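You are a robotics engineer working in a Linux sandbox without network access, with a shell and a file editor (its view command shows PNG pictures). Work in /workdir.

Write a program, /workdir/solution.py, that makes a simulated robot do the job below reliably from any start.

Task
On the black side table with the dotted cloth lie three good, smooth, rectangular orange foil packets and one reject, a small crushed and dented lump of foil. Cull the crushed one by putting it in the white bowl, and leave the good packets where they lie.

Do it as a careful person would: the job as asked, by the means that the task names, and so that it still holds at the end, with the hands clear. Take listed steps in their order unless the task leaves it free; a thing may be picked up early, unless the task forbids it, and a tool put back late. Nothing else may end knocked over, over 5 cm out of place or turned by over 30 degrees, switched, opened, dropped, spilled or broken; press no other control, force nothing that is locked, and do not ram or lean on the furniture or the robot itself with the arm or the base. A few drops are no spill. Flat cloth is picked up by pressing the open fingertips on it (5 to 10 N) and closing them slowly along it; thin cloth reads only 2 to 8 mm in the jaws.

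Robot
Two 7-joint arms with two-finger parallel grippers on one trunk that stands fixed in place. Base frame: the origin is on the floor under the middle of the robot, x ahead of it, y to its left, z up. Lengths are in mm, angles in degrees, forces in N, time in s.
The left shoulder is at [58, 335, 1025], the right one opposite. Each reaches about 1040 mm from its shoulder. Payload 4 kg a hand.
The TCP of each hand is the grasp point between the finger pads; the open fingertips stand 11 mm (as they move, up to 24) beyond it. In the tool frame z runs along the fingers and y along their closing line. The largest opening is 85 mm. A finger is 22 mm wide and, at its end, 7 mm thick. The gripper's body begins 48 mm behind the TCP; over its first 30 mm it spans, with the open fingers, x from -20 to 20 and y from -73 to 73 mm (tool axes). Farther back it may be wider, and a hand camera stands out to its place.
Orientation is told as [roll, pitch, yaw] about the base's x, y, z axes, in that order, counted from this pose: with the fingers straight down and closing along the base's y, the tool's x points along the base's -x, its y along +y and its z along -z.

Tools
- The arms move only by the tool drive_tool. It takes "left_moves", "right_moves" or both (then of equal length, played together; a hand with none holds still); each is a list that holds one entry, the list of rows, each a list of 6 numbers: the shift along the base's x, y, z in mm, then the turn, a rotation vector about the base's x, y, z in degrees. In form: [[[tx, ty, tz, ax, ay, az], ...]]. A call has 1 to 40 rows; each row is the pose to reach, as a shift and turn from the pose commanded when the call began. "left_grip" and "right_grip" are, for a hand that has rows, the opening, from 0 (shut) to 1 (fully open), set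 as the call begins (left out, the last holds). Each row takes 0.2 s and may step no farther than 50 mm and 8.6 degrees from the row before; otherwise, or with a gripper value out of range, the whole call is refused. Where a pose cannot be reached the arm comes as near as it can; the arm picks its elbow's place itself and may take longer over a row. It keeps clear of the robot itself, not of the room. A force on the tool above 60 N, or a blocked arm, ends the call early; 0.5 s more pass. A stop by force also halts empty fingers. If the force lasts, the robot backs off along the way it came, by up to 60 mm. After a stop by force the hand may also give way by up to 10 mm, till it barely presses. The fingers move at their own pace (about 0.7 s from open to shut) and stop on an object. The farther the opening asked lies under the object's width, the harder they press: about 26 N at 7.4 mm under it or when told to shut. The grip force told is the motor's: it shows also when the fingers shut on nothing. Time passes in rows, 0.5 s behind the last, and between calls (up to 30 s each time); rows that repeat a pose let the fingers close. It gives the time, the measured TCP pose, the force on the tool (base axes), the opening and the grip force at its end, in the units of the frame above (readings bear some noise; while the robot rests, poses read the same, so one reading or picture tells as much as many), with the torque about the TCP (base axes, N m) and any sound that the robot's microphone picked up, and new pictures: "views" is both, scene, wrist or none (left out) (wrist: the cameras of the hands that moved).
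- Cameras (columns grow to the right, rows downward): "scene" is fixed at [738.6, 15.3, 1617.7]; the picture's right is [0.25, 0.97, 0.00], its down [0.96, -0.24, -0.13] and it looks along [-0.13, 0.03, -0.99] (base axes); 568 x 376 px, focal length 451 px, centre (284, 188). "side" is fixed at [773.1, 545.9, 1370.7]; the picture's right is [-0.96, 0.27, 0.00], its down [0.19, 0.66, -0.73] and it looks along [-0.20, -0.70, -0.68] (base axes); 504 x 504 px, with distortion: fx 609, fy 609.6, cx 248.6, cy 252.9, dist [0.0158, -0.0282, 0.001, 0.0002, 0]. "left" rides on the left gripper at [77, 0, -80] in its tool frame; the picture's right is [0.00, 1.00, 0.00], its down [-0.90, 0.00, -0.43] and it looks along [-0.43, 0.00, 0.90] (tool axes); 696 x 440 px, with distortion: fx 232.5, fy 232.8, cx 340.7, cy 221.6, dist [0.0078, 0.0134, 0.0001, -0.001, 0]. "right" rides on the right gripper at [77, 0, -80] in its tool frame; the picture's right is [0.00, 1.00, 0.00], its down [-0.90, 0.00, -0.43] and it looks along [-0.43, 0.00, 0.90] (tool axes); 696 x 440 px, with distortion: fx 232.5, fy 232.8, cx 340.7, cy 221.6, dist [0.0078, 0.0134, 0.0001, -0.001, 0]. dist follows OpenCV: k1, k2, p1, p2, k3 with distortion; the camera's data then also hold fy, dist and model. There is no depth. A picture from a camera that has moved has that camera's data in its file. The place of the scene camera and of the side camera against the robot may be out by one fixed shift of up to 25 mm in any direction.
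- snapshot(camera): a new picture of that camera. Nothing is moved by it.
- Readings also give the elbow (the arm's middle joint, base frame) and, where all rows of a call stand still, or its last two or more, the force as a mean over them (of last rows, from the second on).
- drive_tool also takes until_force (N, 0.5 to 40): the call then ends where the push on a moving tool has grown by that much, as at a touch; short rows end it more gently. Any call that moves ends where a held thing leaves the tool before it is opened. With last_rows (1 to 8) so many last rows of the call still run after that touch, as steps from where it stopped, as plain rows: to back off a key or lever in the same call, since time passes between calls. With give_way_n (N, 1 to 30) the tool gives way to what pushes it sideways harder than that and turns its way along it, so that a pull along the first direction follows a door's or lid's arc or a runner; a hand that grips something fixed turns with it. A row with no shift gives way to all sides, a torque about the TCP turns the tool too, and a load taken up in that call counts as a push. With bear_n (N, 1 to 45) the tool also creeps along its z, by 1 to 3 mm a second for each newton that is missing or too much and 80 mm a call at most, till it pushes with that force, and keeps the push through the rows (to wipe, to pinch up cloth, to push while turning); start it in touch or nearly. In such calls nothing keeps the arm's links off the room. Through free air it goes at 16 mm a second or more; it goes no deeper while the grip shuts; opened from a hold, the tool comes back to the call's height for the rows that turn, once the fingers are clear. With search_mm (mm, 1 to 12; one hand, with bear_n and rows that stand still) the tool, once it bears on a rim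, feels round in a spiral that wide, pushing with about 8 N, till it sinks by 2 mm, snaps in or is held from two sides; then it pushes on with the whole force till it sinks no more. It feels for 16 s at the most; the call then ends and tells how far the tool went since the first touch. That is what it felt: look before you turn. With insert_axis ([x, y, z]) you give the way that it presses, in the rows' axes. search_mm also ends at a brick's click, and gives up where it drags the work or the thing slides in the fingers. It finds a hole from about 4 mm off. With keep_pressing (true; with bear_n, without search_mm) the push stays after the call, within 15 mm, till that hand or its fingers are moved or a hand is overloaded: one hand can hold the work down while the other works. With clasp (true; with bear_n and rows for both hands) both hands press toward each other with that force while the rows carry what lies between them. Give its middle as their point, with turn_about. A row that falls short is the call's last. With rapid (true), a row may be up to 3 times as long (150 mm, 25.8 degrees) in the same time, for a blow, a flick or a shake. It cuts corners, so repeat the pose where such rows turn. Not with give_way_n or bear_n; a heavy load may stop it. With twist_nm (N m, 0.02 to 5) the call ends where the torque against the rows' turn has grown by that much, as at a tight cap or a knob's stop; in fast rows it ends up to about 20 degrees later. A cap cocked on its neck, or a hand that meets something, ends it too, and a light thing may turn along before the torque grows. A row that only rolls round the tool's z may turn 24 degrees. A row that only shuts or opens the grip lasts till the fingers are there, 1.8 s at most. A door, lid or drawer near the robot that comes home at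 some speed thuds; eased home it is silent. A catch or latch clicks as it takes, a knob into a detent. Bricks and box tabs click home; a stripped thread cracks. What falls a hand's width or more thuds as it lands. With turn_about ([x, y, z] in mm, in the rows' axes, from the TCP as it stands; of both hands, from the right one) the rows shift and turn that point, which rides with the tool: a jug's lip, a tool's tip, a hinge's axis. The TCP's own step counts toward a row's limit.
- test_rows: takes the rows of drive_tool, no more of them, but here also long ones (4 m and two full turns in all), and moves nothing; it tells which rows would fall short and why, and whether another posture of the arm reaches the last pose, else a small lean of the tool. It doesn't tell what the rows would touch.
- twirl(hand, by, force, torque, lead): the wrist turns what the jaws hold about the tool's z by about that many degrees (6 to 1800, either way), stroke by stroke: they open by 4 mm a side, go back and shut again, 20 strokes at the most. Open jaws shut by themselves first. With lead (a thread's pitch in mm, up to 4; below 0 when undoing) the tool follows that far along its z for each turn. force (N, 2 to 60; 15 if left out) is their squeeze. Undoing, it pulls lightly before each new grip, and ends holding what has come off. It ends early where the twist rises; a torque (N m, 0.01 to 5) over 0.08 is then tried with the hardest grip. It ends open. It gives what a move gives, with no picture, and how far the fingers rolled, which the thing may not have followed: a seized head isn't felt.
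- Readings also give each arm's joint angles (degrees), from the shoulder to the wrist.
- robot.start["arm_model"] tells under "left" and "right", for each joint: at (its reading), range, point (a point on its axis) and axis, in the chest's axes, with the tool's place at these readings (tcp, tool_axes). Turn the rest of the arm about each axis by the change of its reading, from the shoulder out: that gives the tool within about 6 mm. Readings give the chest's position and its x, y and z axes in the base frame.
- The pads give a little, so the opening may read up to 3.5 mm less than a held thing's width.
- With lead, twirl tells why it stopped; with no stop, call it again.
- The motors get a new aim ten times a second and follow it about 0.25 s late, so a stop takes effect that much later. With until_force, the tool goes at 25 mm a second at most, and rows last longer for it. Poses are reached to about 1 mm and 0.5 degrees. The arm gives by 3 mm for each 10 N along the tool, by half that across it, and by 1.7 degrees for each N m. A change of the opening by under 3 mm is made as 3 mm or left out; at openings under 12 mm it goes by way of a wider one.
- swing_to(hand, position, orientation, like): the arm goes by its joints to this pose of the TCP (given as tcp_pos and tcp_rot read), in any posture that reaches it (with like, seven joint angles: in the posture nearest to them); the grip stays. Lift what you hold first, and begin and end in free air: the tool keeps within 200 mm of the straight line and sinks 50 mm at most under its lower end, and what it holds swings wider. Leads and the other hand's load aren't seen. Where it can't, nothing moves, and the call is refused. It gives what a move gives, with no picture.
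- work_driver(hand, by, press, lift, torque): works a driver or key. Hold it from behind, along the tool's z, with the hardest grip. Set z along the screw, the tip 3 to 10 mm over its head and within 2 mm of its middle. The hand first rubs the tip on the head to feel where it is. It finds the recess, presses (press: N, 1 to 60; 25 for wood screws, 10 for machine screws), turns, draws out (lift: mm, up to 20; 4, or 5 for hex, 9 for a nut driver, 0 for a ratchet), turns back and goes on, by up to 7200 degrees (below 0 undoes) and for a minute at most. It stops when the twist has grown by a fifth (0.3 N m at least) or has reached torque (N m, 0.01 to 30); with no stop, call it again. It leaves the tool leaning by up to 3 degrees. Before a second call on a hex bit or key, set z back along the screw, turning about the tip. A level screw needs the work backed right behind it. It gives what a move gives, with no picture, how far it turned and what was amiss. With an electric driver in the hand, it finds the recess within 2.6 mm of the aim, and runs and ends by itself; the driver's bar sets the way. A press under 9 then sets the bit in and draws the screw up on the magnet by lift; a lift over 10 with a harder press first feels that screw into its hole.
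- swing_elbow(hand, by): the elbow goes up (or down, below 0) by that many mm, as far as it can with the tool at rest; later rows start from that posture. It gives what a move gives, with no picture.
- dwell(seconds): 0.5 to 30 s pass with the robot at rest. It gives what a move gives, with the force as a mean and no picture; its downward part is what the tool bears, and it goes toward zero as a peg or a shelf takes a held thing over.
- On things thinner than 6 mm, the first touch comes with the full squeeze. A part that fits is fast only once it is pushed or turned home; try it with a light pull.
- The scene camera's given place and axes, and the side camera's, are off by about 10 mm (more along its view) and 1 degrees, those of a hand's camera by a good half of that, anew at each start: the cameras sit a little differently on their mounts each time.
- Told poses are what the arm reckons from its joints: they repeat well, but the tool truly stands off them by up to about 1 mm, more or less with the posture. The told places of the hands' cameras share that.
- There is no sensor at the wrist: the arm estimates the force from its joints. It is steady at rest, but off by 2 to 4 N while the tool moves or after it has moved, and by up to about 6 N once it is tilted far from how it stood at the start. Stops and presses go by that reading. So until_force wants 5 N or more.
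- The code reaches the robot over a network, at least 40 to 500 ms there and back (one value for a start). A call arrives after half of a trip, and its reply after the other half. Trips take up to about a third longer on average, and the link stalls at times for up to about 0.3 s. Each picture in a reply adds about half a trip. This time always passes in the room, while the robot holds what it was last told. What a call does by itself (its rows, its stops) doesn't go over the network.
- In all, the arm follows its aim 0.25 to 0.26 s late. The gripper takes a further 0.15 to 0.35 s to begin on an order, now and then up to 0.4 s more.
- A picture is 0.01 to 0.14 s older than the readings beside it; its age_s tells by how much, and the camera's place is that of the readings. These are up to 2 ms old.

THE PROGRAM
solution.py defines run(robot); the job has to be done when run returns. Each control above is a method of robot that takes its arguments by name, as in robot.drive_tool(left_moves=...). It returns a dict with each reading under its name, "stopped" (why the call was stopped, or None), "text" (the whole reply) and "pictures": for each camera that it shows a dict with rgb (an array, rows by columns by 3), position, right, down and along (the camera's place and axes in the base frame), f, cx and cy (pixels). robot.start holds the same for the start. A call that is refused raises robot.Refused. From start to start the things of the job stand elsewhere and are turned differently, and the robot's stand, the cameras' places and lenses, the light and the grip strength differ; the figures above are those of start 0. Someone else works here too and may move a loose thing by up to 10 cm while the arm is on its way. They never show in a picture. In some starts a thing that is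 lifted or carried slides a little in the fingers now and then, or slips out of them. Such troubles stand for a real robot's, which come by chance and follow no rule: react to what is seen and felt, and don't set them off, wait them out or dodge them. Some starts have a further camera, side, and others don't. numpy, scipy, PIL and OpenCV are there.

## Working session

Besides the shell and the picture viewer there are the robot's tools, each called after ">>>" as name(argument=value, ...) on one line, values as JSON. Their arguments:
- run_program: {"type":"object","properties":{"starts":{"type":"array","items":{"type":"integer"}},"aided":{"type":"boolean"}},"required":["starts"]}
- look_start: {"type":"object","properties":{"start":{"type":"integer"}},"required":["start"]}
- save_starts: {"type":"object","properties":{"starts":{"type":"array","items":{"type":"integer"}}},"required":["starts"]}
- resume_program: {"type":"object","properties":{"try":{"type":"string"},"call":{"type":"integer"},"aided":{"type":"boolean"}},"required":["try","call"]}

Start 0 reads:
clock: 0.0
left_tcp_pos: [500.0, 213.6, 1033.0]
left_tcp_rot: [0.0, 0.0, 0.0]
left_ft_force: [0.0, 0.0, 0.0]
left_ft_torque: [0.0, 0.0, 0.0]
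left_opening: 85.1
left_finger_force: 0.0
left_joint angles: [-16.3, 28.5, -49.8, 81.9, 21.7, 79.5, 146.0]
left_elbow: [246.9, 391.9, 1397.2]
right_tcp_pos: [509.8, -189.1, 1021.8]
right_tcp_rot: [0.1, 0.1, -0.1]
right_ft_force: [0.0, 0.0, 0.0]
right_ft_torque: [0.0, 0.0, 0.0]
right_opening: 85.1
right_finger_force: 0.1
right_joint angles: [-10.9, 30.5, -46.8, 80.0, 22.1, 78.9, 143.8]
right_elbow: [265.0, -377.0, 1390.0]
chest position: [0.1, 0.1, 1024.9]
chest axes: [[1.0, -0.0002, 0.0], [0.0002, 1.0, 0.0], [0.0, 0.0, 1.0]]
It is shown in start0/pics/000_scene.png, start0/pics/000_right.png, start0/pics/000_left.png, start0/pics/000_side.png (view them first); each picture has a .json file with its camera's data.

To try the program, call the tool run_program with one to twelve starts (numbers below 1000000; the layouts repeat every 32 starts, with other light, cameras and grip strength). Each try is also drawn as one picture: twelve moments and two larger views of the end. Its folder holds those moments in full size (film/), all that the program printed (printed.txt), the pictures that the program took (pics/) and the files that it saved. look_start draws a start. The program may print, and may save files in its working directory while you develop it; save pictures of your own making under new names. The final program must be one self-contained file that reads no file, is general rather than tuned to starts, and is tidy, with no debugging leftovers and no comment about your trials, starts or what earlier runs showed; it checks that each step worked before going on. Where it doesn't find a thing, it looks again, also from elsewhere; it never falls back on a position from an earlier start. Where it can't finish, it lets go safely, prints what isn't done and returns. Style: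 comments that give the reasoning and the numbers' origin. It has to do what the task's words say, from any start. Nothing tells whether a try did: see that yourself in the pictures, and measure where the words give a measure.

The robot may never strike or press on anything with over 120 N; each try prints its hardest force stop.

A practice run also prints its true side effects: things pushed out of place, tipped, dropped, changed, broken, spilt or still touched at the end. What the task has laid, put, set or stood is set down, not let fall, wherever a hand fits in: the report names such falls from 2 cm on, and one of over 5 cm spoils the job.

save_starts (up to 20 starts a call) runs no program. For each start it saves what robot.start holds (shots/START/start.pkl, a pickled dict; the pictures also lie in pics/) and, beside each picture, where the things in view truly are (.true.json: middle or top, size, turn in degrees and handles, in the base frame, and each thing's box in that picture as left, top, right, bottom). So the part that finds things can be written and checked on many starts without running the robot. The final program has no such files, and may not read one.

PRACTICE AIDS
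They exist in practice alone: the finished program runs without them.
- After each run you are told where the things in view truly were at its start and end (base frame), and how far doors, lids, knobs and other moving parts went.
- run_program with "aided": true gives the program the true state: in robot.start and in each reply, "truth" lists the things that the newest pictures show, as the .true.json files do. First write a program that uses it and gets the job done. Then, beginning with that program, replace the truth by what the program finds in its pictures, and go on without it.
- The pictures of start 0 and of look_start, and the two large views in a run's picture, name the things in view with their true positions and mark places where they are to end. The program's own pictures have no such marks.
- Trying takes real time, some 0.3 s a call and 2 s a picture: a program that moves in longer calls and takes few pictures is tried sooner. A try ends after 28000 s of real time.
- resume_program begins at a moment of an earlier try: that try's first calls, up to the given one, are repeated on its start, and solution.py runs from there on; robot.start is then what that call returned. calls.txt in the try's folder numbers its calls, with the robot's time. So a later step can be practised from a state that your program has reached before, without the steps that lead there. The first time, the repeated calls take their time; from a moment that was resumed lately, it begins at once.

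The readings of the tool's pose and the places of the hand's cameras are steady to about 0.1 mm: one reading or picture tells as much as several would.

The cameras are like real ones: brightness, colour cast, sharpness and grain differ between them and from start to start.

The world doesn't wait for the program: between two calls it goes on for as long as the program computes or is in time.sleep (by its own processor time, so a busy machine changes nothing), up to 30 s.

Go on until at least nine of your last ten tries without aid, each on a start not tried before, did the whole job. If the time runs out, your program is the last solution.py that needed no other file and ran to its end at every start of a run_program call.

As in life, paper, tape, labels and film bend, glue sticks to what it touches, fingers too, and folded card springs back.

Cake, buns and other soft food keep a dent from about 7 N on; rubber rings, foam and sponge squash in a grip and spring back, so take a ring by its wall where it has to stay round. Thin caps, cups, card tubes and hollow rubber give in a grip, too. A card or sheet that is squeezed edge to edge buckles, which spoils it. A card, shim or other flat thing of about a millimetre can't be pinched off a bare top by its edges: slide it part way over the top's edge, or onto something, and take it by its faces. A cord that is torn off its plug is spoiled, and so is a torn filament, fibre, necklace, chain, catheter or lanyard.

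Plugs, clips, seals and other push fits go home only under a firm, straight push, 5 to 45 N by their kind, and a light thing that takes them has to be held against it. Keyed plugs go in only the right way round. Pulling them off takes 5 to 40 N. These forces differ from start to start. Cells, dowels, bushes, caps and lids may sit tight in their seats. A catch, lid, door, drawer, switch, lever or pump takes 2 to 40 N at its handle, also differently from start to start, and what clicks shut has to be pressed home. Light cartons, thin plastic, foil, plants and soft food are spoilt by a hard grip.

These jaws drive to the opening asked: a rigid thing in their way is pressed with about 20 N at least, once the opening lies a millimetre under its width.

```bash
cd /workdir; ls -laR . | head -60; for f in start0/pics/*.json; do echo $f; cat $f; echo; done; nproc; free -g; python3 -c "import cv2, scipy, numpy, sys; print(sys.version, cv2.__version__, scipy.__version__, numpy.__version__)"; pip list 2>/dev/null
```

```text
.:
total 16
drwxr-xr-x  4 agent agent 4096 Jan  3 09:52 .
drwxr-xr-x 22 root  root  4096 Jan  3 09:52 ..
drwxr-xr-x  2 agent agent 4096 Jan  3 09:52 pics
drwxr-xr-x  3 agent agent 4096 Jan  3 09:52 start0

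./pics:
total 8
drwxr-xr-x 2 agent agent 4096 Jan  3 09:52 .
drwxr-xr-x 4 agent agent 4096 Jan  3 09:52 ..

./start0:
total 12
drwxr-xr-x 3 agent agent 4096 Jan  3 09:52 .
drwxr-xr-x 4 agent agent 4096 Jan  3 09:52 ..
drwxr-xr-x 2 agent agent 4096 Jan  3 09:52 pics

./start0/pics:
total 1332
drwxr-xr-x 2 agent agent   4096 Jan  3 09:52 .
drwxr-xr-x 3 agent agent   4096 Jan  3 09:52 ..
-rw-r--r-- 1 agent agent    271 Jan  1  1970 000_left.json
-rw-r--r-- 1 agent agent 370263 Jan  1  1970 000_left.png
-rw-r--r-- 1 agent agent    269 Jan  1  1970 000_right.json
-rw-r--r-- 1 agent agent 342512 Jan  1  1970 000_right.png
-rw-r--r-- 1 agent agent    192 Jan  1  1970 000_scene.json
-rw-r--r-- 1 agent agent 302553 Jan  1  1970 000_scene.png
-rw-r--r-- 1 agent agent    273 Jan  1  1970 000_side.json
-rw-r--r-- 1 agent agent 318644 Jan  1  1970 000_side.png
start0/pics/000_left.json
{"position": [423.4, 213.6, 1112.4], "right": [0.0021, 1.0, -0.0015], "down": [0.9023, -0.0013, 0.4311], "along": [0.4311, -0.0023, -0.9023], "f": 232.5, "cx": 340.7, "cy": 221.6, "fy": 232.8, "dist": [0.0078, 0.0134, 0.0001, -0.001, 0], "model": "radial", "age_s": 0.03}
start0/pics/000_right.json
{"position": [433.4, -189.3, 1102.9], "right": [0.0042, 1.0, 0.0006], "down": [0.9034, -0.0041, 0.429], "along": [0.429, -0.0013, -0.9034], "f": 232.5, "cx": 340.7, "cy": 221.6, "fy": 232.8, "dist": [0.0078, 0.0134, 0.0001, -0.001, 0], "model": "radial", "age_s": 0.03}
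start0/pics/000_scene.json
{"position": [738.6, 15.3, 1617.7], "right": [0.2456, 0.9694, 0.0], "down": [0.9606, -0.2434, -0.1342], "along": [-0.1301, 0.033, -0.991], "f": 451.4, "cx": 284.0, "cy": 188.0, "age_s": 0.017}
start0/pics/000_side.json
{"position": [773.1, 545.9, 1370.7], "right": [-0.9623, 0.2721, 0.0], "down": [0.1852, 0.6551, -0.7325], "along": [-0.1993, -0.7048, -0.6808], "f": 609.0, "cx": 248.6, "cy": 252.9, "fy": 609.6, "dist": [0.0158, -0.0282, 0.001, 0.0002, 0], "model": "radial", "age_s": 0.032}
2
               total        used        free      shared  buff/cache   available
Mem:               3           0           3           0           0           3
Swap:              0           0           0
3.13.15 (main, Aug  5 2026, 12:25:43) [GCC 15.3.0] 4.12.0 1.16.1 2.3.5
```

View /workdir/start0/pics/000_scene.png

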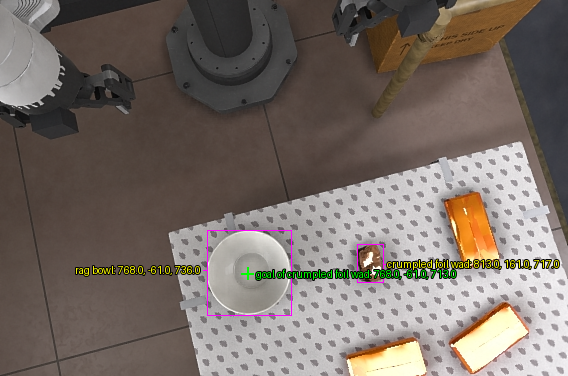

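View /workdir/start0/pics/000_right.png

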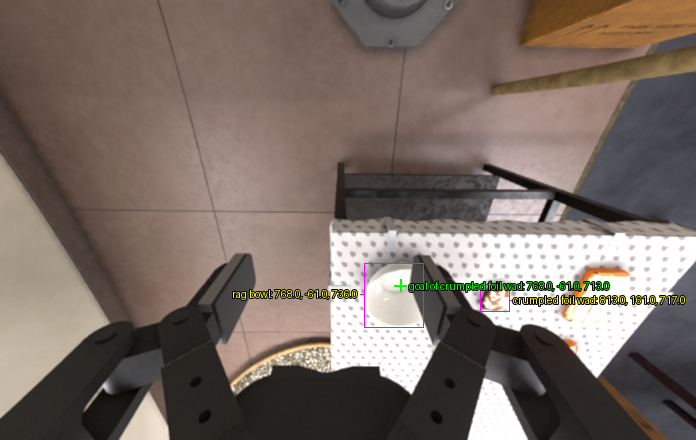

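View /workdir/start0/pics/000_left.png

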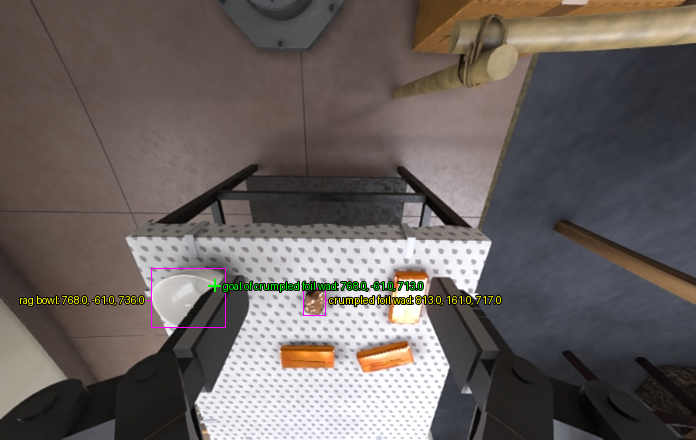

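View /workdir/start0/pics/000_side.png

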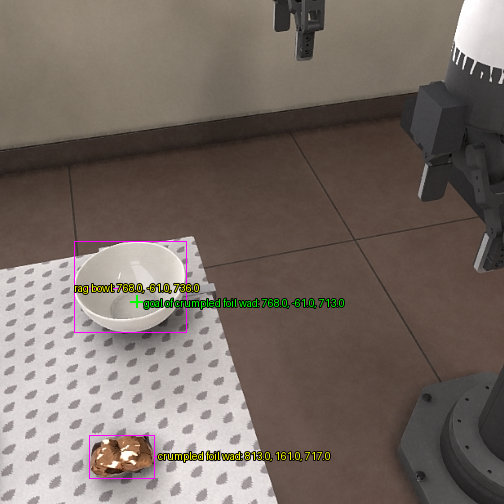

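>>> save_starts(starts=[0,1,2,3,4,5,6,7,8,9,10,11,12,13,14,15,16,17,18,19])

```text
shots/0: start.pkl, pics/000_scene.true.json, pics/000_right.true.json, pics/000_left.true.json, pics/000_side.true.json
shots/1: start.pkl, pics/000_scene.true.json, pics/000_right.true.json, pics/000_left.true.json, pics/000_side.true.json
shots/2: start.pkl, pics/000_scene.true.json, pics/000_right.true.json, pics/000_left.true.json, pics/000_side.true.json
shots/3: start.pkl, pics/000_scene.true.json, pics/000_right.true.json, pics/000_left.true.json, pics/000_side.true.json
shots/4: start.pkl, pics/000_scene.true.json, pics/000_right.true.json, pics/000_left.true.json, pics/000_side.true.json
shots/5: start.pkl, pics/000_scene.true.json, pics/000_right.true.json, pics/000_left.true.json, pics/000_side.true.json
shots/6: start.pkl, pics/000_scene.true.json, pics/000_right.true.json, pics/000_left.true.json, pics/000_side.true.json
shots/7: start.pkl, pics/000_scene.true.json, pics/000_right.true.json, pics/000_left.true.json, pics/000_side.true.json
shots/8: start.pkl, pics/000_scene.true.json, pics/000_right.true.json, pics/000_left.true.json, pics/000_side.true.json
shots/9: start.pkl, pics/000_scene.true.json, pics/000_right.true.json, pics/000_left.true.json, pics/000_side.true.json
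shots/10: start.pkl, pics/000_scene.true.json, pics/000_right.true.json, pics/000_left.true.json, pics/000_side.true.json
shots/11: start.pkl, pics/000_scene.true.json, pics/000_right.true.json, pics/000_left.true.json, pics/000_side.true.json
shots/12: start.pkl, pics/000_scene.true.json, pics/000_right.true.json, pics/000_left.true.json, pics/000_side.true.json
shots/13: start.pkl, pics/000_scene.true.json, pics/000_right.true.json, pics/000_left.true.json, pics/000_side.true.json
shots/14: start.pkl, pics/000_scene.true.json, pics/000_right.true.json, pics/000_left.true.json, pics/000_side.true.json
shots/15: start.pkl, pics/000_scene.true.json, pics/000_right.true.json, pics/000_left.true.json, pics/000_side.true.json
shots/16: start.pkl, pics/000_scene.true.json, pics/000_right.true.json, pics/000_left.true.json, pics/000_side.true.json
shots/17: start.pkl, pics/000_scene.true.json, pics/000_right.true.json, pics/000_left.true.json, pics/000_side.true.json
shots/18: start.pkl, pics/000_scene.true.json, pics/000_right.true.json, pics/000_left.true.json, pics/000_side.true.json
shots/19: start.pkl, pics/000_scene.true.json, pics/000_right.true.json, pics/000_left.true.json, pics/000_side.true.json
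```

```bash
cd /workdir; ls -R shots/0; for f in shots/0/pics/*.true.json; do echo $f; cat $f; echo; done; python3 -c "
import pickle
d=pickle.load(open('shots/0/start.pkl','rb'))
for k,v in d.items():
    if k=='pictures':
        for c,p in v.items(): print(c,{a:(b if a!='rgb' else b.shape) for a,b in p.items()})
    else: print(k,':',v)
"
```

```text
shots/0:
pics
start.pkl

shots/0/pics:
000_left.json
000_left.png
000_left.true.json
000_right.json
000_right.png
000_right.true.json
000_scene.json
000_scene.png
000_scene.true.json
000_side.json
000_side.png
000_side.true.json
shots/0/pics/000_left.true.json
{"time_s": 0.0, "things": [{"name": "crumpled foil wad", "centre": [813.0, 161.0, 717.0], "size": [79.0, 52.0, 30.0], "yaw": 173.0, "tilt": 0, "foot_top_z": [702.0, 732.0], "box": [303, 288, 325, 315]}, {"name": "rag bowl", "centre": [768.0, -61.0, 736.0], "size": [150.0, 148.0, 68.0], "yaw": 125.0, "tilt": 0, "foot_top_z": [702.0, 770.0], "box": [151, 268, 225, 327]}]}
shots/0/pics/000_right.true.json
{"time_s": 0.0, "things": [{"name": "crumpled foil wad", "centre": [813.0, 161.0, 717.0], "size": [79.0, 52.0, 30.0], "yaw": 173.0, "tilt": 0, "foot_top_z": [702.0, 732.0], "box": [480, 284, 509, 311]}, {"name": "rag bowl", "centre": [768.0, -61.0, 736.0], "size": [150.0, 148.0, 68.0], "yaw": 125.0, "tilt": 0, "foot_top_z": [702.0, 770.0], "box": [364, 263, 423, 327]}]}
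shots/0/pics/000_scene.true.json
{"time_s": 0.0, "things": [{"name": "crumpled foil wad", "centre": [813.0, 161.0, 717.0], "size": [79.0, 52.0, 30.0], "yaw": 173.0, "tilt": 0, "foot_top_z": [702.0, 732.0], "box": [357, 244, 383, 282]}, {"name": "rag bowl", "centre": [768.0, -61.0, 736.0], "size": [150.0, 148.0, 68.0], "yaw": 125.0, "tilt": 0, "foot_top_z": [702.0, 770.0], "box": [207, 230, 291, 315]}]}
shots/0/pics/000_side.true.json
{"time_s": 0.0, "things": [{"name": "crumpled foil wad", "centre": [813.0, 161.0, 717.0], "size": [79.0, 52.0, 30.0], "yaw": 173.0, "tilt": 0, "foot_top_z": [702.0, 732.0], "box": [89, 435, 154, 478]}, {"name": "rag bowl", "centre": [768.0, -61.0, 736.0], "size": [150.0, 148.0, 68.0], "yaw": 125.0, "tilt": 0, "foot_top_z": [702.0, 770.0], "box": [74, 241, 186, 332]}]}
stopped : None
text : clock: 0.0
left_tcp_pos: [500.0, 213.6, 1033.0]
left_tcp_rot: [0.0, 0.0, 0.0]
left_ft_force: [0.0, 0.0, 0.0]
left_ft_torque: [0.0, 0.0, 0.0]
left_opening: 85.1
left_finger_force: 0.0
left_joint angles: [-16.3, 28.5, -49.8, 81.9, 21.7, 79.5, 146.0]
left_elbow: [246.9, 391.9, 1397.2]
right_tcp_pos: [509.8, -189.1, 1021.8]
right_tcp_rot: [0.1, 0.1, -0.1]
right_ft_force: [0.0, 0.0, 0.0]
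right_ft_torque: [0.0, 0.0, 0.0]
right_opening: 85.1
right_finger_force: 0.1
right_joint angles: [-10.9, 30.5, -46.8, 80.0, 22.1, 78.9, 143.8]
right_elbow: [265.0, -377.0, 1390.0]
chest position: [0.1, 0.1, 1024.9]
chest axes: [[1.0, -0.0002, 0.0], [0.0002, 1.0, 0.0], [0.0, 0.0, 1.0]]
clock : 0.0
left_tcp_pos : [500.0, 213.6, 1033.0]
left_tcp_rot : [0.0, 0.0, 0.0]
left_ft_force : [0.0, 0.0, 0.0]
left_ft_torque : [0.0, 0.0, 0.0]
left_opening : 85.1
left_finger_force : 0.0
left_joint angles : [-16.3, 28.5, -49.8, 81.9, 21.7, 79.5, 146.0]
left_elbow : [246.9, 391.9, 1397.2]
right_tcp_pos : [509.8, -189.1, 1021.8]
right_tcp_rot : [0.1, 0.1, -0.1]
right_ft_force : [0.0, 0.0, 0.0]
right_ft_torque : [0.0, 0.0, 0.0]
right_opening : 85.1
right_finger_force : 0.1
right_joint angles : [-10.9, 30.5, -46.8, 80.0, 22.1, 78.9, 143.8]
right_elbow : [265.0, -377.0, 1390.0]
chest position : [0.1, 0.1, 1024.9]
chest axes : [[1.0, -0.0002, 0.0], [0.0002, 1.0, 0.0], [0.0, 0.0, 1.0]]
scene {'position': array([ 738.6,   15.3, 1617.7]), 'right': array([0.2456, 0.9694, 0.    ]), 'down': array([ 0.9606, -0.2434, -0.1342]), 'along': array([-0.1301,  0.033 , -0.991 ]), 'f': 451.4, 'cx': 284.0, 'cy': 188.0, 'age_s': 0.017, 'rgb': (376, 568, 3)}
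right {'position': array([ 433.4, -189.3, 1102.9]), 'right': array([4.2e-03, 1.0e+00, 6.0e-04]), 'down': array([ 0.9034, -0.0041,  0.429 ]), 'along': array([ 0.429 , -0.0013, -0.9034]), 'f': 232.5, 'cx': 340.7, 'cy': 221.6, 'fy': 232.8, 'dist': array([ 0.0078,  0.0134,  0.0001, -0.001 ,  0.    ]), 'model': 'radial', 'age_s': 0.03, 'rgb': (440, 696, 3)}
left {'position': array([ 423.4,  213.6, 1112.4]), 'right': array([ 0.0021,  1.    , -0.0015]), 'down': array([ 0.9023, -0.0013,  0.4311]), 'along': array([ 0.4311, -0.0023, -0.9023]), 'f': 232.5, 'cx': 340.7, 'cy': 221.6, 'fy': 232.8, 'dist': array([ 0.0078,  0.0134,  0.0001, -0.001 ,  0.    ]), 'model': 'radial', 'age_s': 0.03, 'rgb': (440, 696, 3)}
side {'position': array([ 773.1,  545.9, 1370.7]), 'right': array([-0.9623,  0.2721,  0.    ]), 'down': array([ 0.1852,  0.6551, -0.7325]), 'along': array([-0.1993, -0.7048, -0.6808]), 'f': 609.0, 'cx': 248.6, 'cy': 252.9, 'fy': 609.6, 'dist': array([ 0.0158, -0.0282,  0.001 ,  0.0002,  0.    ]), 'model': 'radial', 'age_s': 0.032, 'rgb': (504, 504, 3)}
arm_model : {'left': {'at': [-16.27, 28.49, -49.79, 81.91, 21.73, 79.5, 146.01], 'range': [[-175.0, 175.0], [-126.0, 126.0], [-175.0, 175.0], [2.0, 145.0], [-175.0, 175.0], [-117.0, 117.0], [-175.0, 175.0]], 'point': [[60.0, 330.0, -128.4], [58.5, 335.2, 0.0], [153.1, 369.4, 184.9], [246.5, 392.4, 372.1], [413.5, 272.7, 336.7], [499.8, 214.3, 317.5], [499.8, 214.0, 150.0]], 'axis': [[0.0, 0.0, -1.0], [-0.2801, 0.96, 0.0], [0.458, 0.1336, 0.8789], [0.4634, 0.8078, -0.3643], [0.8155, -0.5496, -0.1812], [0.5588, 0.8293, -0.0002], [0.0008, -0.0007, -1.0]], 'slides': [False, False, False, False, False, False, False], 'tcp': [499.9, 213.9, 8.0], 'tool_axes': [[-1.0, -0.0003, -0.0008], [-0.0003, 1.0, -0.0007], [0.0008, -0.0007, -1.0]]},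 'right': {'at': [-10.9, 30.54, -46.84, 80.0, 22.06, 78.92, 143.76], 'range': [[-175.0, 175.0], [-126.0, 126.0], [-175.0, 175.0], [2.0, 145.0], [-175.0, 175.0], [-117.0, 117.0], [-175.0, 175.0]], 'point': [[60.0, -330.0, -128.4], [59.0, -335.3, 0.0], [162.8, -361.8, 181.2], [264.6, -376.9, 364.7], [426.7, -251.2, 326.9], [510.5, -189.8, 306.5], [510.1, -189.4, 139.1]], 'axis': [[0.0, 0.0, 1.0], [0.1891, 0.982, 0.0], [-0.499, 0.0961, -0.8613], [-0.4875, 0.7905, 0.3707], [-0.7923, -0.5789, 0.1927], [-0.5896, 0.8077, 0.0023], [0.0018, -0.0015, 1.0]], 'slides': [False, False, False, False, False, False, False], 'tcp': [509.8, -189.1, -3.0], 'tool_axes': [[-1.0, 0.0018, 0.0018], [0.0018, 1.0, 0.0015], [-0.0018, 0.0015, -1.0]]}}
```

>>> save_starts(starts=[20,21,22,23,24,25,26,27,28,29,30,31,32,33,34,35,36,37,38,39])

```text
shots/20: start.pkl, pics/000_scene.true.json, pics/000_right.true.json, pics/000_left.true.json, pics/000_side.true.json
shots/21: start.pkl, pics/000_scene.true.json, pics/000_right.true.json, pics/000_left.true.json, pics/000_side.true.json
shots/22: start.pkl, pics/000_scene.true.json, pics/000_right.true.json, pics/000_left.true.json, pics/000_side.true.json
shots/23: start.pkl, pics/000_scene.true.json, pics/000_right.true.json, pics/000_left.true.json, pics/000_side.true.json
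shots/24: start.pkl, pics/000_scene.true.json, pics/000_right.true.json, pics/000_left.true.json, pics/000_side.true.json
shots/25: start.pkl, pics/000_scene.true.json, pics/000_right.true.json, pics/000_left.true.json, pics/000_side.true.json
shots/26: start.pkl, pics/000_scene.true.json, pics/000_right.true.json, pics/000_left.true.json, pics/000_side.true.json
shots/27: start.pkl, pics/000_scene.true.json, pics/000_right.true.json, pics/000_left.true.json, pics/000_side.true.json
shots/28: start.pkl, pics/000_scene.true.json, pics/000_right.true.json, pics/000_left.true.json, pics/000_side.true.json
shots/29: start.pkl, pics/000_scene.true.json, pics/000_right.true.json, pics/000_left.true.json, pics/000_side.true.json
shots/30: start.pkl, pics/000_scene.true.json, pics/000_right.true.json, pics/000_left.true.json, pics/000_side.true.json
shots/31: start.pkl, pics/000_scene.true.json, pics/000_right.true.json, pics/000_left.true.json, pics/000_side.true.json
shots/32: start.pkl, pics/000_scene.true.json, pics/000_right.true.json, pics/000_left.true.json, pics/000_side.true.json
shots/33: start.pkl, pics/000_scene.true.json, pics/000_right.true.json, pics/000_left.true.json, pics/000_side.true.json
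shots/34: start.pkl, pics/000_scene.true.json, pics/000_right.true.json, pics/000_left.true.json, pics/000_side.true.json
shots/35: start.pkl, pics/000_scene.true.json, pics/000_right.true.json, pics/000_left.true.json, pics/000_side.true.json
shots/36: start.pkl, pics/000_scene.true.json, pics/000_right.true.json, pics/000_left.true.json, pics/000_side.true.json
shots/37: start.pkl, pics/000_scene.true.json, pics/000_right.true.json, pics/000_left.true.json, pics/000_side.true.json
shots/38: start.pkl, pics/000_scene.true.json, pics/000_right.true.json, pics/000_left.true.json, pics/000_side.true.json
shots/39: start.pkl, pics/000_scene.true.json, pics/000_right.true.json, pics/000_left.true.json, pics/000_side.true.json
```

```bash
cd /workdir; mkdir -p dev; cat > dev/ls.py <<'E'
import pickle, json, glob, os, numpy as np
for s in sorted(int(x) for x in os.listdir('shots')):
    d=pickle.load(open(f'shots/{s}/start.pkl','rb'))
    th={}
    seen={}
    for f in glob.glob(f'shots/{s}/pics/*.true.json'):
        for t in json.load(open(f))['things']:
            th[t['name']]=t; seen.setdefault(t['name'],[]).append(f.split('_')[-1].split('.')[0][:2])
    print(s, d['left_tcp_pos'], d['right_tcp_pos'], d['chest position'], {k:(p['rgb'].shape[:2],round(p['f'])) for k,p in d['pictures'].items()})
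    for n,t in th.items(): print('     ',n,t['centre'],t['size'],t['yaw'],t['tilt'],t['foot_top_z'],sorted(seen[n]))
E
python3 dev/ls.py
```

```text
0 [500.0, 213.6, 1033.0] [509.8, -189.1, 1021.8] [0.1, 0.1, 1024.9] {'scene': ((376, 568), 451), 'right': ((440, 696), 232), 'left': ((440, 696), 232), 'side': ((504, 504), 609)}
      crumpled foil wad [813.0, 161.0, 717.0] [79.0, 52.0, 30.0] 173.0 0 [702.0, 732.0] ['le', 'ri', 'sc', 'si']
      rag bowl [768.0, -61.0, 736.0] [150.0, 148.0, 68.0] 125.0 0 [702.0, 770.0] ['le', 'ri', 'sc', 'si']
1 [450.2, 93.5, 1075.0] [467.3, -277.7, 1053.5] [0.2, -0.1, 1025.0] {'scene': ((376, 568), 426), 'right': ((440, 696), 232), 'left': ((440, 696), 232), 'side': ((504, 504), 552)}
      crumpled foil wad [887.0, -38.0, 717.0] [79.0, 52.0, 30.0] 95.0 0 [702.0, 732.0] ['le', 'ri', 'sc', 'si']
      rag bowl [746.0, -220.0, 736.0] [150.0, 148.0, 68.0] 49.0 0 [702.0, 770.0] ['le', 'ri', 'sc', 'si']
2 [488.5, 236.9, 1029.0] [431.1, -159.9, 1089.1] [0.1, -0.1, 1024.7] {'scene': ((376, 568), 468), 'right': ((440, 696), 232), 'left': ((440, 696), 232), 'side': ((504, 504), 680)}
      crumpled foil wad [849.0, 114.0, 717.0] [79.0, 52.0, 30.0] 122.0 0 [702.0, 732.0] ['le', 'ri', 'sc', 'si']
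      rag bowl [842.0, -66.0, 736.0] [150.0, 148.0, 68.0] 106.0 0 [702.0, 770.0] ['le', 'ri', 'sc', 'si']
3 [479.3, 255.6, 1007.6] [501.2, -211.0, 1024.0] [0.1, -0.2, 1025.0] {'scene': ((376, 568), 422), 'right': ((440, 696), 232), 'left': ((440, 696), 232), 'side': ((504, 504), 526)}
      crumpled foil wad [860.0, 113.0, 717.0] [79.0, 52.0, 30.0] -16.0 0 [702.0, 732.0] ['le', 'ri', 'sc', 'si']
      rag bowl [940.0, -48.0, 736.0] [150.0, 148.0, 68.0] 113.0 0 [702.0, 770.0] ['le', 'ri', 'sc', 'si']
4 [511.9, 182.5, 1004.5] [473.7, -265.9, 1021.5] [0.2, -0.1, 1024.9] {'scene': ((376, 568), 424), 'right': ((440, 696), 232), 'left': ((440, 696), 232), 'side': ((504, 504), 680)}
      crumpled foil wad [854.0, 103.0, 717.0] [79.0, 52.0, 30.0] 0.0 0 [702.0, 732.0] ['le', 'ri', 'sc', 'si']
      rag bowl [865.0, -147.0, 736.0] [150.0, 148.0, 68.0] 179.0 0 [702.0, 770.0] ['le', 'ri', 'sc', 'si']
5 [496.8, 221.1, 1038.1] [509.6, -188.2, 1037.4] [-0.0, -0.1, 1024.9] {'scene': ((376, 568), 364), 'right': ((440, 696), 232), 'left': ((440, 696), 232), 'side': ((504, 504), 508)}
      crumpled foil wad [825.0, 179.0, 717.0] [79.0, 52.0, 30.0] 126.0 0 [702.0, 732.0] ['le', 'ri', 'sc', 'si']
      rag bowl [944.0, -50.0, 736.0] [150.0, 148.0, 68.0] -15.0 0 [702.0, 770.0] ['le', 'ri', 'sc', 'si']
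6 [501.4, 376.4, 995.6] [525.8, -134.2, 995.1] [0.0, 0.0, 1024.8] {'scene': ((376, 568), 492), 'right': ((440, 696), 232), 'left': ((440, 696), 232), 'side': ((504, 504), 680)}
      crumpled foil wad [689.0, 296.0, 717.0] [79.0, 52.0, 30.0] 174.0 0 [702.0, 732.0] ['le', 'ri', 'sc', 'si']
      rag bowl [866.0, -31.0, 736.0] [150.0, 148.0, 68.0] -119.0 0 [702.0, 770.0] ['le', 'ri', 'sc', 'si']
      gold foil packet [750.0, 390.0, 713.0] [136.0, 74.0, 23.0] 0.0 0 [702.0, 725.0] ['le', 'ri', 'sc', 'si']
7 [442.4, 315.3, 1069.6] [437.9, -141.1, 1087.0] [-0.1, -0.1, 1025.0] {'scene': ((376, 568), 351), 'right': ((440, 696), 232), 'left': ((440, 696), 232), 'side': ((504, 504), 521)}
      crumpled foil wad [777.0, 262.0, 717.0] [79.0, 52.0, 30.0] -157.0 0 [702.0, 732.0] ['le', 'ri', 'sc', 'si']
      rag bowl [777.0, -56.0, 736.0] [150.0, 148.0, 68.0] 141.0 0 [702.0, 770.0] ['le', 'ri', 'sc', 'si']
8 [522.2, 347.0, 1017.9] [508.2, -190.5, 988.8] [0.0, 0.1, 1024.7] {'scene': ((376, 568), 373), 'right': ((440, 696), 232), 'left': ((440, 696), 232), 'side': ((504, 504), 502)}
      crumpled foil wad [919.0, 185.0, 717.0] [79.0, 52.0, 30.0] -32.0 0 [702.0, 732.0] ['le', 'ri', 'sc', 'si']
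      rag bowl [898.0, -4.0, 736.0] [150.0, 148.0, 68.0] -14.0 0 [702.0, 770.0] ['le', 'ri', 'sc', 'si']
9 [312.6, 570.6, 1061.8] [501.8, -208.3, 1052.1] [0.2, 0.1, 1025.0] {'scene': ((376, 568), 315), 'right': ((440, 696), 232), 'left': ((440, 696), 232), 'side': ((504, 504), 386)}
      crumpled foil wad [766.0, 158.0, 717.0] [79.0, 52.0, 30.0] -113.0 0 [702.0, 732.0] ['le', 'ri', 'sc', 'si']
      rag bowl [934.0, -156.0, 736.0] [150.0, 148.0, 68.0] 75.0 0 [702.0, 770.0] ['le', 'ri', 'sc', 'si']
10 [407.1, 214.6, 1087.5] [514.2, -176.6, 1028.5] [0.1, -0.0, 1025.0] {'scene': ((376, 568), 479), 'right': ((440, 696), 232), 'left': ((440, 696), 232), 'side': ((504, 504), 540)}
      crumpled foil wad [714.0, 209.0, 717.0] [79.0, 52.0, 30.0] 83.0 0 [702.0, 732.0] ['le', 'ri', 'sc', 'si']
      rag bowl [881.0, -36.0, 736.0] [150.0, 148.0, 68.0] -103.0 0 [702.0, 770.0] ['le', 'ri', 'sc', 'si']
11 [274.7, 604.7, 1081.5] [442.9, -125.9, 1085.8] [0.0, 0.1, 1024.7] {'scene': ((376, 568), 470), 'right': ((440, 696), 232), 'left': ((440, 696), 232), 'side': ((504, 504), 415)}
      crumpled foil wad [796.0, 261.0, 717.0] [79.0, 52.0, 30.0] 75.0 0 [702.0, 732.0] ['le', 'ri', 'sc', 'si']
      rag bowl [815.0, -25.0, 736.0] [150.0, 148.0, 68.0] 109.0 0 [702.0, 770.0] ['le', 'ri', 'sc', 'si']
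12 [478.8, 257.0, 1016.3] [453.7, -73.8, 1041.2] [-0.0, 0.0, 1024.6] {'scene': ((376, 568), 470), 'right': ((440, 696), 232), 'left': ((440, 696), 232), 'side': ((504, 504), 542)}
      crumpled foil wad [695.0, 274.0, 717.0] [79.0, 52.0, 30.0] -102.0 0 [702.0, 732.0] ['le', 'ri', 'sc', 'si']
      rag bowl [831.0, -54.0, 736.0] [150.0, 148.0, 68.0] -26.0 0 [702.0, 770.0] ['le', 'ri', 'sc', 'si']
      gold foil packet [750.0, 405.0, 714.0] [136.0, 74.0, 23.0] 0.0 2 [702.0, 727.0] ['le', 'ri', 'sc', 'si']
13 [491.7, 232.1, 1016.9] [438.9, -137.1, 1088.2] [0.0, 0.0, 1024.8] {'scene': ((376, 568), 450), 'right': ((440, 696), 232), 'left': ((440, 696), 232), 'side': ((504, 504), 680)}
      crumpled foil wad [827.0, 211.0, 717.0] [79.0, 52.0, 30.0] -40.0 0 [702.0, 732.0] ['le', 'ri', 'sc', 'si']
      rag bowl [828.0, -122.0, 736.0] [150.0, 148.0, 68.0] 7.0 0 [702.0, 770.0] ['le', 'ri', 'sc', 'si']
14 [425.2, 175.1, 1069.6] [465.8, -280.4, 1015.2] [0.1, -0.0, 1024.7] {'scene': ((376, 568), 458), 'right': ((440, 696), 232), 'left': ((440, 696), 232), 'side': ((504, 504), 680)}
      crumpled foil wad [798.0, 50.0, 717.0] [79.0, 52.0, 30.0] -175.0 0 [702.0, 732.0] ['le', 'ri', 'sc', 'si']
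      rag bowl [701.0, -172.0, 736.0] [150.0, 148.0, 68.0] 159.0 0 [702.0, 770.0] ['le', 'ri', 'sc', 'si']
15 [462.6, 285.0, 1069.6] [446.6, -109.6, 1047.4] [-0.2, 0.2, 1024.9] {'scene': ((376, 568), 427), 'right': ((440, 696), 232), 'left': ((440, 696), 232), 'side': ((504, 504), 591)}
      crumpled foil wad [837.0, 322.0, 717.0] [79.0, 52.0, 30.0] 12.0 0 [702.0, 732.0] ['le', 'ri', 'sc', 'si']
      rag bowl [827.0, 10.0, 736.0] [150.0, 148.0, 68.0] -70.0 0 [702.0, 770.0] ['le', 'ri', 'sc', 'si']
16 [483.5, 248.4, 1055.0] [421.1, -184.3, 1079.0] [0.0, -0.0, 1024.8] {'scene': ((376, 568), 415), 'right': ((440, 696), 232), 'left': ((440, 696), 232), 'side': ((504, 504), 680)}
      crumpled foil wad [722.0, 162.0, 717.0] [79.0, 52.0, 30.0] 78.0 0 [702.0, 732.0] ['le', 'ri', 'sc', 'si']
      rag bowl [806.0, -75.0, 736.0] [150.0, 148.0, 68.0] -130.0 0 [702.0, 770.0] ['le', 'ri', 'sc', 'si']
17 [405.2, 216.9, 1089.6] [452.2, -83.6, 1061.2] [-0.1, 0.1, 1025.0] {'scene': ((376, 568), 403), 'right': ((440, 696), 232), 'left': ((440, 696), 232), 'side': ((504, 504), 546)}
      crumpled foil wad [843.0, 277.0, 717.0] [79.0, 52.0, 30.0] 179.0 0 [702.0, 732.0] ['le', 'ri', 'sc', 'si']
      rag bowl [740.0, 24.0, 736.0] [150.0, 148.0, 68.0] -139.0 0 [702.0, 770.0] ['le', 'ri', 'sc', 'si']
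18 [494.0, 227.4, 1061.3] [490.8, -233.8, 982.2] [0.0, 0.1, 1024.8] {'scene': ((376, 568), 346), 'right': ((440, 696), 232), 'left': ((440, 696), 232), 'side': ((504, 504), 561)}
      crumpled foil wad [838.0, 185.0, 717.0] [79.0, 52.0, 30.0] 105.0 0 [702.0, 732.0] ['le', 'ri', 'sc', 'si']
      rag bowl [842.0, -175.0, 736.0] [150.0, 148.0, 68.0] 155.0 0 [702.0, 770.0] ['le', 'ri', 'sc', 'si']
19 [434.7, 149.8, 1052.5] [465.5, -280.5, 1066.3] [0.1, -0.1, 1024.8] {'scene': ((376, 568), 413), 'right': ((440, 696), 232), 'left': ((440, 696), 232), 'side': ((504, 504), 531)}
      crumpled foil wad [841.0, 34.0, 717.0] [79.0, 52.0, 30.0] 39.0 0 [702.0, 732.0] ['le', 'ri', 'sc', 'si']
      rag bowl [906.0, -148.0, 736.0] [150.0, 148.0, 68.0] -14.0 0 [702.0, 770.0] ['le', 'ri', 'sc', 'si']
20 [511.1, 184.7, 1006.7] [478.9, -257.5, 1061.5] [-0.0, -0.1, 1024.7] {'scene': ((376, 568), 516), 'right': ((440, 696), 232), 'left': ((440, 696), 232), 'side': ((504, 504), 514)}
      crumpled foil wad [745.0, -110.0, 717.0] [79.0, 52.0, 30.0] -90.0 0 [702.0, 732.0] ['le', 'ri', 'sc', 'si']
      rag bowl [930.0, -143.0, 736.0] [150.0, 148.0, 68.0] -156.0 0 [702.0, 770.0] ['le', 'ri', 'sc', 'si']
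      gold foil packet [761.0, 280.0, 714.0] [136.0, 74.0, 23.0] 0.0 1 [702.0, 726.0] ['le', 'ri', 'sc', 'si']
21 [488.6, 393.4, 1044.5] [373.5, -41.2, 1083.2] [-0.1, 0.1, 1024.7] {'scene': ((376, 568), 328), 'right': ((440, 696), 232), 'left': ((440, 696), 232), 'side': ((504, 504), 476)}
      crumpled foil wad [736.0, 347.0, 717.0] [79.0, 52.0, 30.0] 86.0 0 [702.0, 732.0] ['le', 'ri', 'sc', 'si']
      rag bowl [889.0, -4.0, 736.0] [150.0, 148.0, 68.0] 151.0 0 [702.0, 770.0] ['le', 'ri', 'sc', 'si']
22 [505.4, 201.4, 1007.3] [507.2, -194.9, 1016.1] [0.1, 0.0, 1025.0] {'scene': ((376, 568), 411), 'right': ((440, 696), 232), 'left': ((440, 696), 232), 'side': ((504, 504), 680)}
      crumpled foil wad [923.0, 89.0, 717.0] [79.0, 52.0, 30.0] -159.0 0 [702.0, 732.0] ['le', 'ri', 'sc', 'si']
      rag bowl [799.0, -118.0, 736.0] [150.0, 148.0, 68.0] -18.0 0 [702.0, 770.0] ['le', 'ri', 'sc', 'si']
23 [481.1, 252.3, 1030.0] [506.8, -194.3, 997.3] [-0.1, 0.1, 1024.9] {'scene': ((376, 568), 420), 'right': ((440, 696), 232), 'left': ((440, 696), 232), 'side': ((504, 504), 680)}
      crumpled foil wad [898.0, 161.0, 717.0] [79.0, 52.0, 30.0] 178.0 0 [702.0, 732.0] ['le', 'ri', 'sc', 'si']
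      rag bowl [850.0, -117.0, 736.0] [150.0, 148.0, 68.0] -144.0 0 [702.0, 770.0] ['le', 'ri', 'sc', 'si']
24 [487.7, 239.3, 1043.6] [450.6, -91.1, 1080.4] [0.1, 0.0, 1024.8] {'scene': ((376, 568), 490), 'right': ((440, 696), 232), 'left': ((440, 696), 232), 'side': ((504, 504), 506)}
      crumpled foil wad [748.0, 267.0, 717.0] [79.0, 52.0, 30.0] 16.0 0 [702.0, 732.0] ['le', 'ri', 'sc', 'si']
      rag bowl [890.0, -35.0, 736.0] [150.0, 148.0, 68.0] -117.0 0 [702.0, 770.0] ['le', 'ri', 'sc', 'si']
25 [536.8, 324.4, 996.0] [527.1, -131.8, 1014.2] [-0.0, 0.1, 1024.8] {'scene': ((376, 568), 516), 'right': ((440, 696), 232), 'left': ((440, 696), 232), 'side': ((504, 504), 636)}
      crumpled foil wad [704.0, 168.0, 717.0] [79.0, 52.0, 30.0] -76.0 0 [702.0, 732.0] ['le', 'ri', 'sc', 'si']
      rag bowl [697.0, -31.0, 736.0] [150.0, 148.0, 68.0] -165.0 0 [702.0, 770.0] ['le', 'ri', 'sc', 'si']
      gold foil packet [750.0, 382.0, 713.0] [136.0, 74.0, 23.0] 0.0 0 [702.0, 725.0] ['le', 'ri', 'sc', 'si']
26 [516.8, 168.7, 1007.7] [485.5, -245.6, 1032.6] [0.1, -0.0, 1024.7] {'scene': ((376, 568), 374), 'right': ((440, 696), 232), 'left': ((440, 696), 232), 'side': ((504, 504), 680)}
      crumpled foil wad [732.0, 119.0, 717.0] [79.0, 52.0, 30.0] 145.0 0 [702.0, 732.0] ['le', 'ri', 'sc', 'si']
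      rag bowl [955.0, -109.0, 736.0] [150.0, 148.0, 68.0] -55.0 0 [702.0, 770.0] ['le', 'ri', 'sc', 'si']
27 [439.8, 133.2, 1065.3] [511.1, -184.1, 1010.4] [-0.2, 0.0, 1024.9] {'scene': ((376, 568), 334), 'right': ((440, 696), 232), 'left': ((440, 696), 232), 'side': ((504, 504), 529)}
      crumpled foil wad [757.0, 44.0, 717.0] [79.0, 52.0, 30.0] 81.0 0 [702.0, 732.0] ['le', 'ri', 'sc', 'si']
      rag bowl [931.0, -102.0, 736.0] [150.0, 148.0, 68.0] 167.0 0 [702.0, 770.0] ['le', 'ri', 'sc', 'si']
28 [472.1, 268.9, 1081.0] [505.8, -198.7, 994.9] [0.0, 0.1, 1024.8] {'scene': ((376, 568), 471), 'right': ((440, 696), 232), 'left': ((440, 696), 232), 'side': ((504, 504), 680)}
      crumpled foil wad [792.0, 235.0, 717.0] [79.0, 52.0, 30.0] 67.0 0 [702.0, 732.0] ['le', 'ri', 'sc', 'si']
      rag bowl [729.0, -51.0, 736.0] [150.0, 148.0, 68.0] -136.0 0 [702.0, 770.0] ['le', 'ri', 'sc', 'si']
29 [471.1, 270.7, 1009.0] [519.3, -161.5, 1032.7] [-0.1, 0.1, 1024.9] {'scene': ((376, 568), 507), 'right': ((440, 696), 232), 'left': ((440, 696), 232), 'side': ((504, 504), 680)}
      crumpled foil wad [829.0, 182.0, 717.0] [79.0, 52.0, 30.0] 161.0 0 [702.0, 732.0] ['le', 'ri', 'sc', 'si']
      rag bowl [865.0, -92.0, 736.0] [150.0, 148.0, 68.0] 13.0 0 [702.0, 770.0] ['le', 'ri', 'sc', 'si']
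30 [445.4, 115.2, 1088.5] [513.1, -360.5, 997.1] [-0.2, -0.1, 1024.8] {'scene': ((376, 568), 467), 'right': ((440, 696), 232), 'left': ((440, 696), 232), 'side': ((504, 504), 574)}
      crumpled foil wad [859.0, -54.0, 717.0] [79.0, 52.0, 30.0] 5.0 0 [702.0, 732.0] ['le', 'ri', 'sc', 'si']
      rag bowl [742.0, -180.0, 736.0] [150.0, 148.0, 68.0] 179.0 0 [702.0, 770.0] ['le', 'ri', 'sc', 'si']
31 [507.4, 196.3, 994.9] [475.1, -264.2, 1051.9] [0.1, -0.0, 1024.8] {'scene': ((376, 568), 507), 'right': ((440, 696), 232), 'left': ((440, 696), 232), 'side': ((504, 504), 571)}
      crumpled foil wad [788.0, 85.0, 717.0] [79.0, 52.0, 30.0] -158.0 0 [702.0, 732.0] ['le', 'ri', 'sc', 'si']
      rag bowl [864.0, -99.0, 736.0] [150.0, 148.0, 68.0] -71.0 0 [702.0, 770.0] ['le', 'ri', 'sc', 'si']
      gold foil packet [800.0, 328.0, 713.0] [136.0, 74.0, 23.0] 0.0 0 [702.0, 725.0] ['le', 'ri', 'sc', 'si']
32 [409.2, 209.9, 1088.4] [516.7, -169.0, 992.4] [-0.0, 0.0, 1024.9] {'scene': ((376, 568), 390), 'right': ((440, 696), 232), 'left': ((440, 696), 232), 'side': ((504, 504), 502)}
      crumpled foil wad [813.0, 161.0, 717.0] [79.0, 52.0, 30.0] 173.0 0 [702.0, 732.0] ['le', 'ri', 'sc', 'si']
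      rag bowl [768.0, -61.0, 736.0] [150.0, 148.0, 68.0] 125.0 0 [702.0, 770.0] ['le', 'ri', 'sc', 'si']
33 [521.2, 153.3, 1021.3] [498.1, -381.2, 984.8] [-0.1, -0.1, 1024.8] {'scene': ((376, 568), 454), 'right': ((440, 696), 232), 'left': ((440, 696), 232), 'side': ((504, 504), 517)}
      crumpled foil wad [887.0, -38.0, 717.0] [79.0, 52.0, 30.0] 95.0 0 [702.0, 732.0] ['le', 'ri', 'sc', 'si']
      rag bowl [746.0, -220.0, 736.0] [150.0, 148.0, 68.0] 49.0 0 [702.0, 770.0] ['le', 'ri', 'sc', 'si']
      gold foil packet [800.0, 170.0, 713.0] [136.0, 74.0, 23.0] 0.0 0 [702.0, 725.0] ['le', 'ri', 'sc', 'si']
34 [488.8, 238.0, 1063.3] [493.4, -227.7, 1025.5] [-0.0, 0.1, 1024.7] {'scene': ((376, 568), 463), 'right': ((440, 696), 232), 'left': ((440, 696), 232), 'side': ((504, 504), 523)}
      crumpled foil wad [849.0, 114.0, 717.0] [79.0, 52.0, 30.0] 122.0 0 [702.0, 732.0] ['le', 'ri', 'sc', 'si']
      rag bowl [842.0, -66.0, 736.0] [150.0, 148.0, 68.0] 106.0 0 [702.0, 770.0] ['le', 'ri', 'sc', 'si']
35 [468.1, 276.5, 1041.1] [521.8, -153.6, 1037.2] [0.1, -0.2, 1024.9] {'scene': ((376, 568), 400), 'right': ((440, 696), 232), 'left': ((440, 696), 232), 'side': ((504, 504), 535)}
      crumpled foil wad [860.0, 113.0, 717.0] [79.0, 52.0, 30.0] -16.0 0 [702.0, 732.0] ['le', 'ri', 'sc', 'si']
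      rag bowl [940.0, -48.0, 736.0] [150.0, 148.0, 68.0] 113.0 0 [702.0, 770.0] ['le', 'ri', 'sc', 'si']
36 [495.3, 223.7, 989.2] [476.1, -263.8, 1051.2] [-0.1, -0.0, 1024.7] {'scene': ((376, 568), 445), 'right': ((440, 696), 232), 'left': ((440, 696), 232), 'side': ((504, 504), 680)}
      crumpled foil wad [854.0, 103.0, 717.0] [79.0, 52.0, 30.0] 0.0 0 [702.0, 732.0] ['le', 'ri', 'sc', 'si']
      rag bowl [865.0, -147.0, 736.0] [150.0, 148.0, 68.0] 179.0 0 [702.0, 770.0] ['le', 'ri', 'sc', 'si']
37 [469.8, 273.2, 1037.1] [527.4, -131.5, 1008.2] [-0.0, 0.0, 1024.7] {'scene': ((376, 568), 333), 'right': ((440, 696), 232), 'left': ((440, 696), 232), 'side': ((504, 504), 480)}
      crumpled foil wad [825.0, 179.0, 717.0] [79.0, 52.0, 30.0] 126.0 0 [702.0, 732.0] ['le', 'ri', 'sc', 'si']
      rag bowl [944.0, -50.0, 736.0] [150.0, 148.0, 68.0] -15.0 0 [702.0, 770.0] ['le', 'ri', 'sc', 'si']
38 [479.6, 255.8, 993.5] [453.5, -77.7, 1041.9] [-0.2, -0.2, 1024.8] {'scene': ((376, 568), 424), 'right': ((440, 696), 232), 'left': ((440, 696), 232), 'side': ((504, 504), 680)}
      crumpled foil wad [689.0, 296.0, 717.0] [79.0, 52.0, 30.0] 174.0 0 [702.0, 732.0] ['le', 'ri', 'sc', 'si']
      rag bowl [866.0, -31.0, 736.0] [150.0, 148.0, 68.0] -119.0 0 [702.0, 770.0] ['le', 'ri', 'sc', 'si']
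      gold foil packet [750.0, 390.0, 713.0] [136.0, 74.0, 23.0] 0.0 0 [702.0, 725.0] ['le', 'ri', 'sc', 'si']
39 [532.8, 364.4, 1024.2] [444.0, -118.9, 1085.3] [-0.1, 0.1, 1024.9] {'scene': ((376, 568), 407), 'right': ((440, 696), 232), 'left': ((440, 696), 232), 'side': ((504, 504), 523)}
      crumpled foil wad [777.0, 262.0, 717.0] [79.0, 52.0, 30.0] -157.0 0 [702.0, 732.0] ['le', 'ri', 'sc', 'si']
      rag bowl [777.0, -56.0, 736.0] [150.0, 148.0, 68.0] 141.0 0 [702.0, 770.0] ['le', 'ri', 'sc', 'si']
      gold foil packet [750.0, 369.0, 713.0] [136.0, 74.0, 23.0] 0.0 0 [702.0, 725.0] ['le', 'ri', 'sc', 'si']
```

```bash
cd /workdir; cat > dev/mont.py <<'E'
import pickle, sys, cv2, numpy as np
cam=sys.argv[1]; a=int(sys.argv[2]); b=int(sys.argv[3]); cols=int(sys.argv[4]); sc=float(sys.argv[5])
ims=[]
for s in range(a,b):
    d=pickle.load(open(f'shots/{s}/start.pkl','rb'))
    im=d['pictures'][cam]['rgb'][:,:,::-1].copy()
    im=cv2.resize(im,None,fx=sc,fy=sc,interpolation=cv2.INTER_AREA)
    cv2.putText(im,str(s),(5,20),0,0.7,(0,255,0),2)
    ims.append(im)
while len(ims)%cols: ims.append(ims[0]*0)
cv2.imwrite(f'dev/m_{cam}_{a}.png',np.vstack([np.hstack(ims[i:i+cols]) for i in range(0,len(ims),cols)]))
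E
python3 dev/mont.py scene 0 16 4 0.85; python3 dev/mont.py scene 16 32 4 0.85; python3 dev/mont.py left 0 16 4 0.7;  python3 dev/mont.py left 16 32 4 0.7
```

```text
(no output)
```

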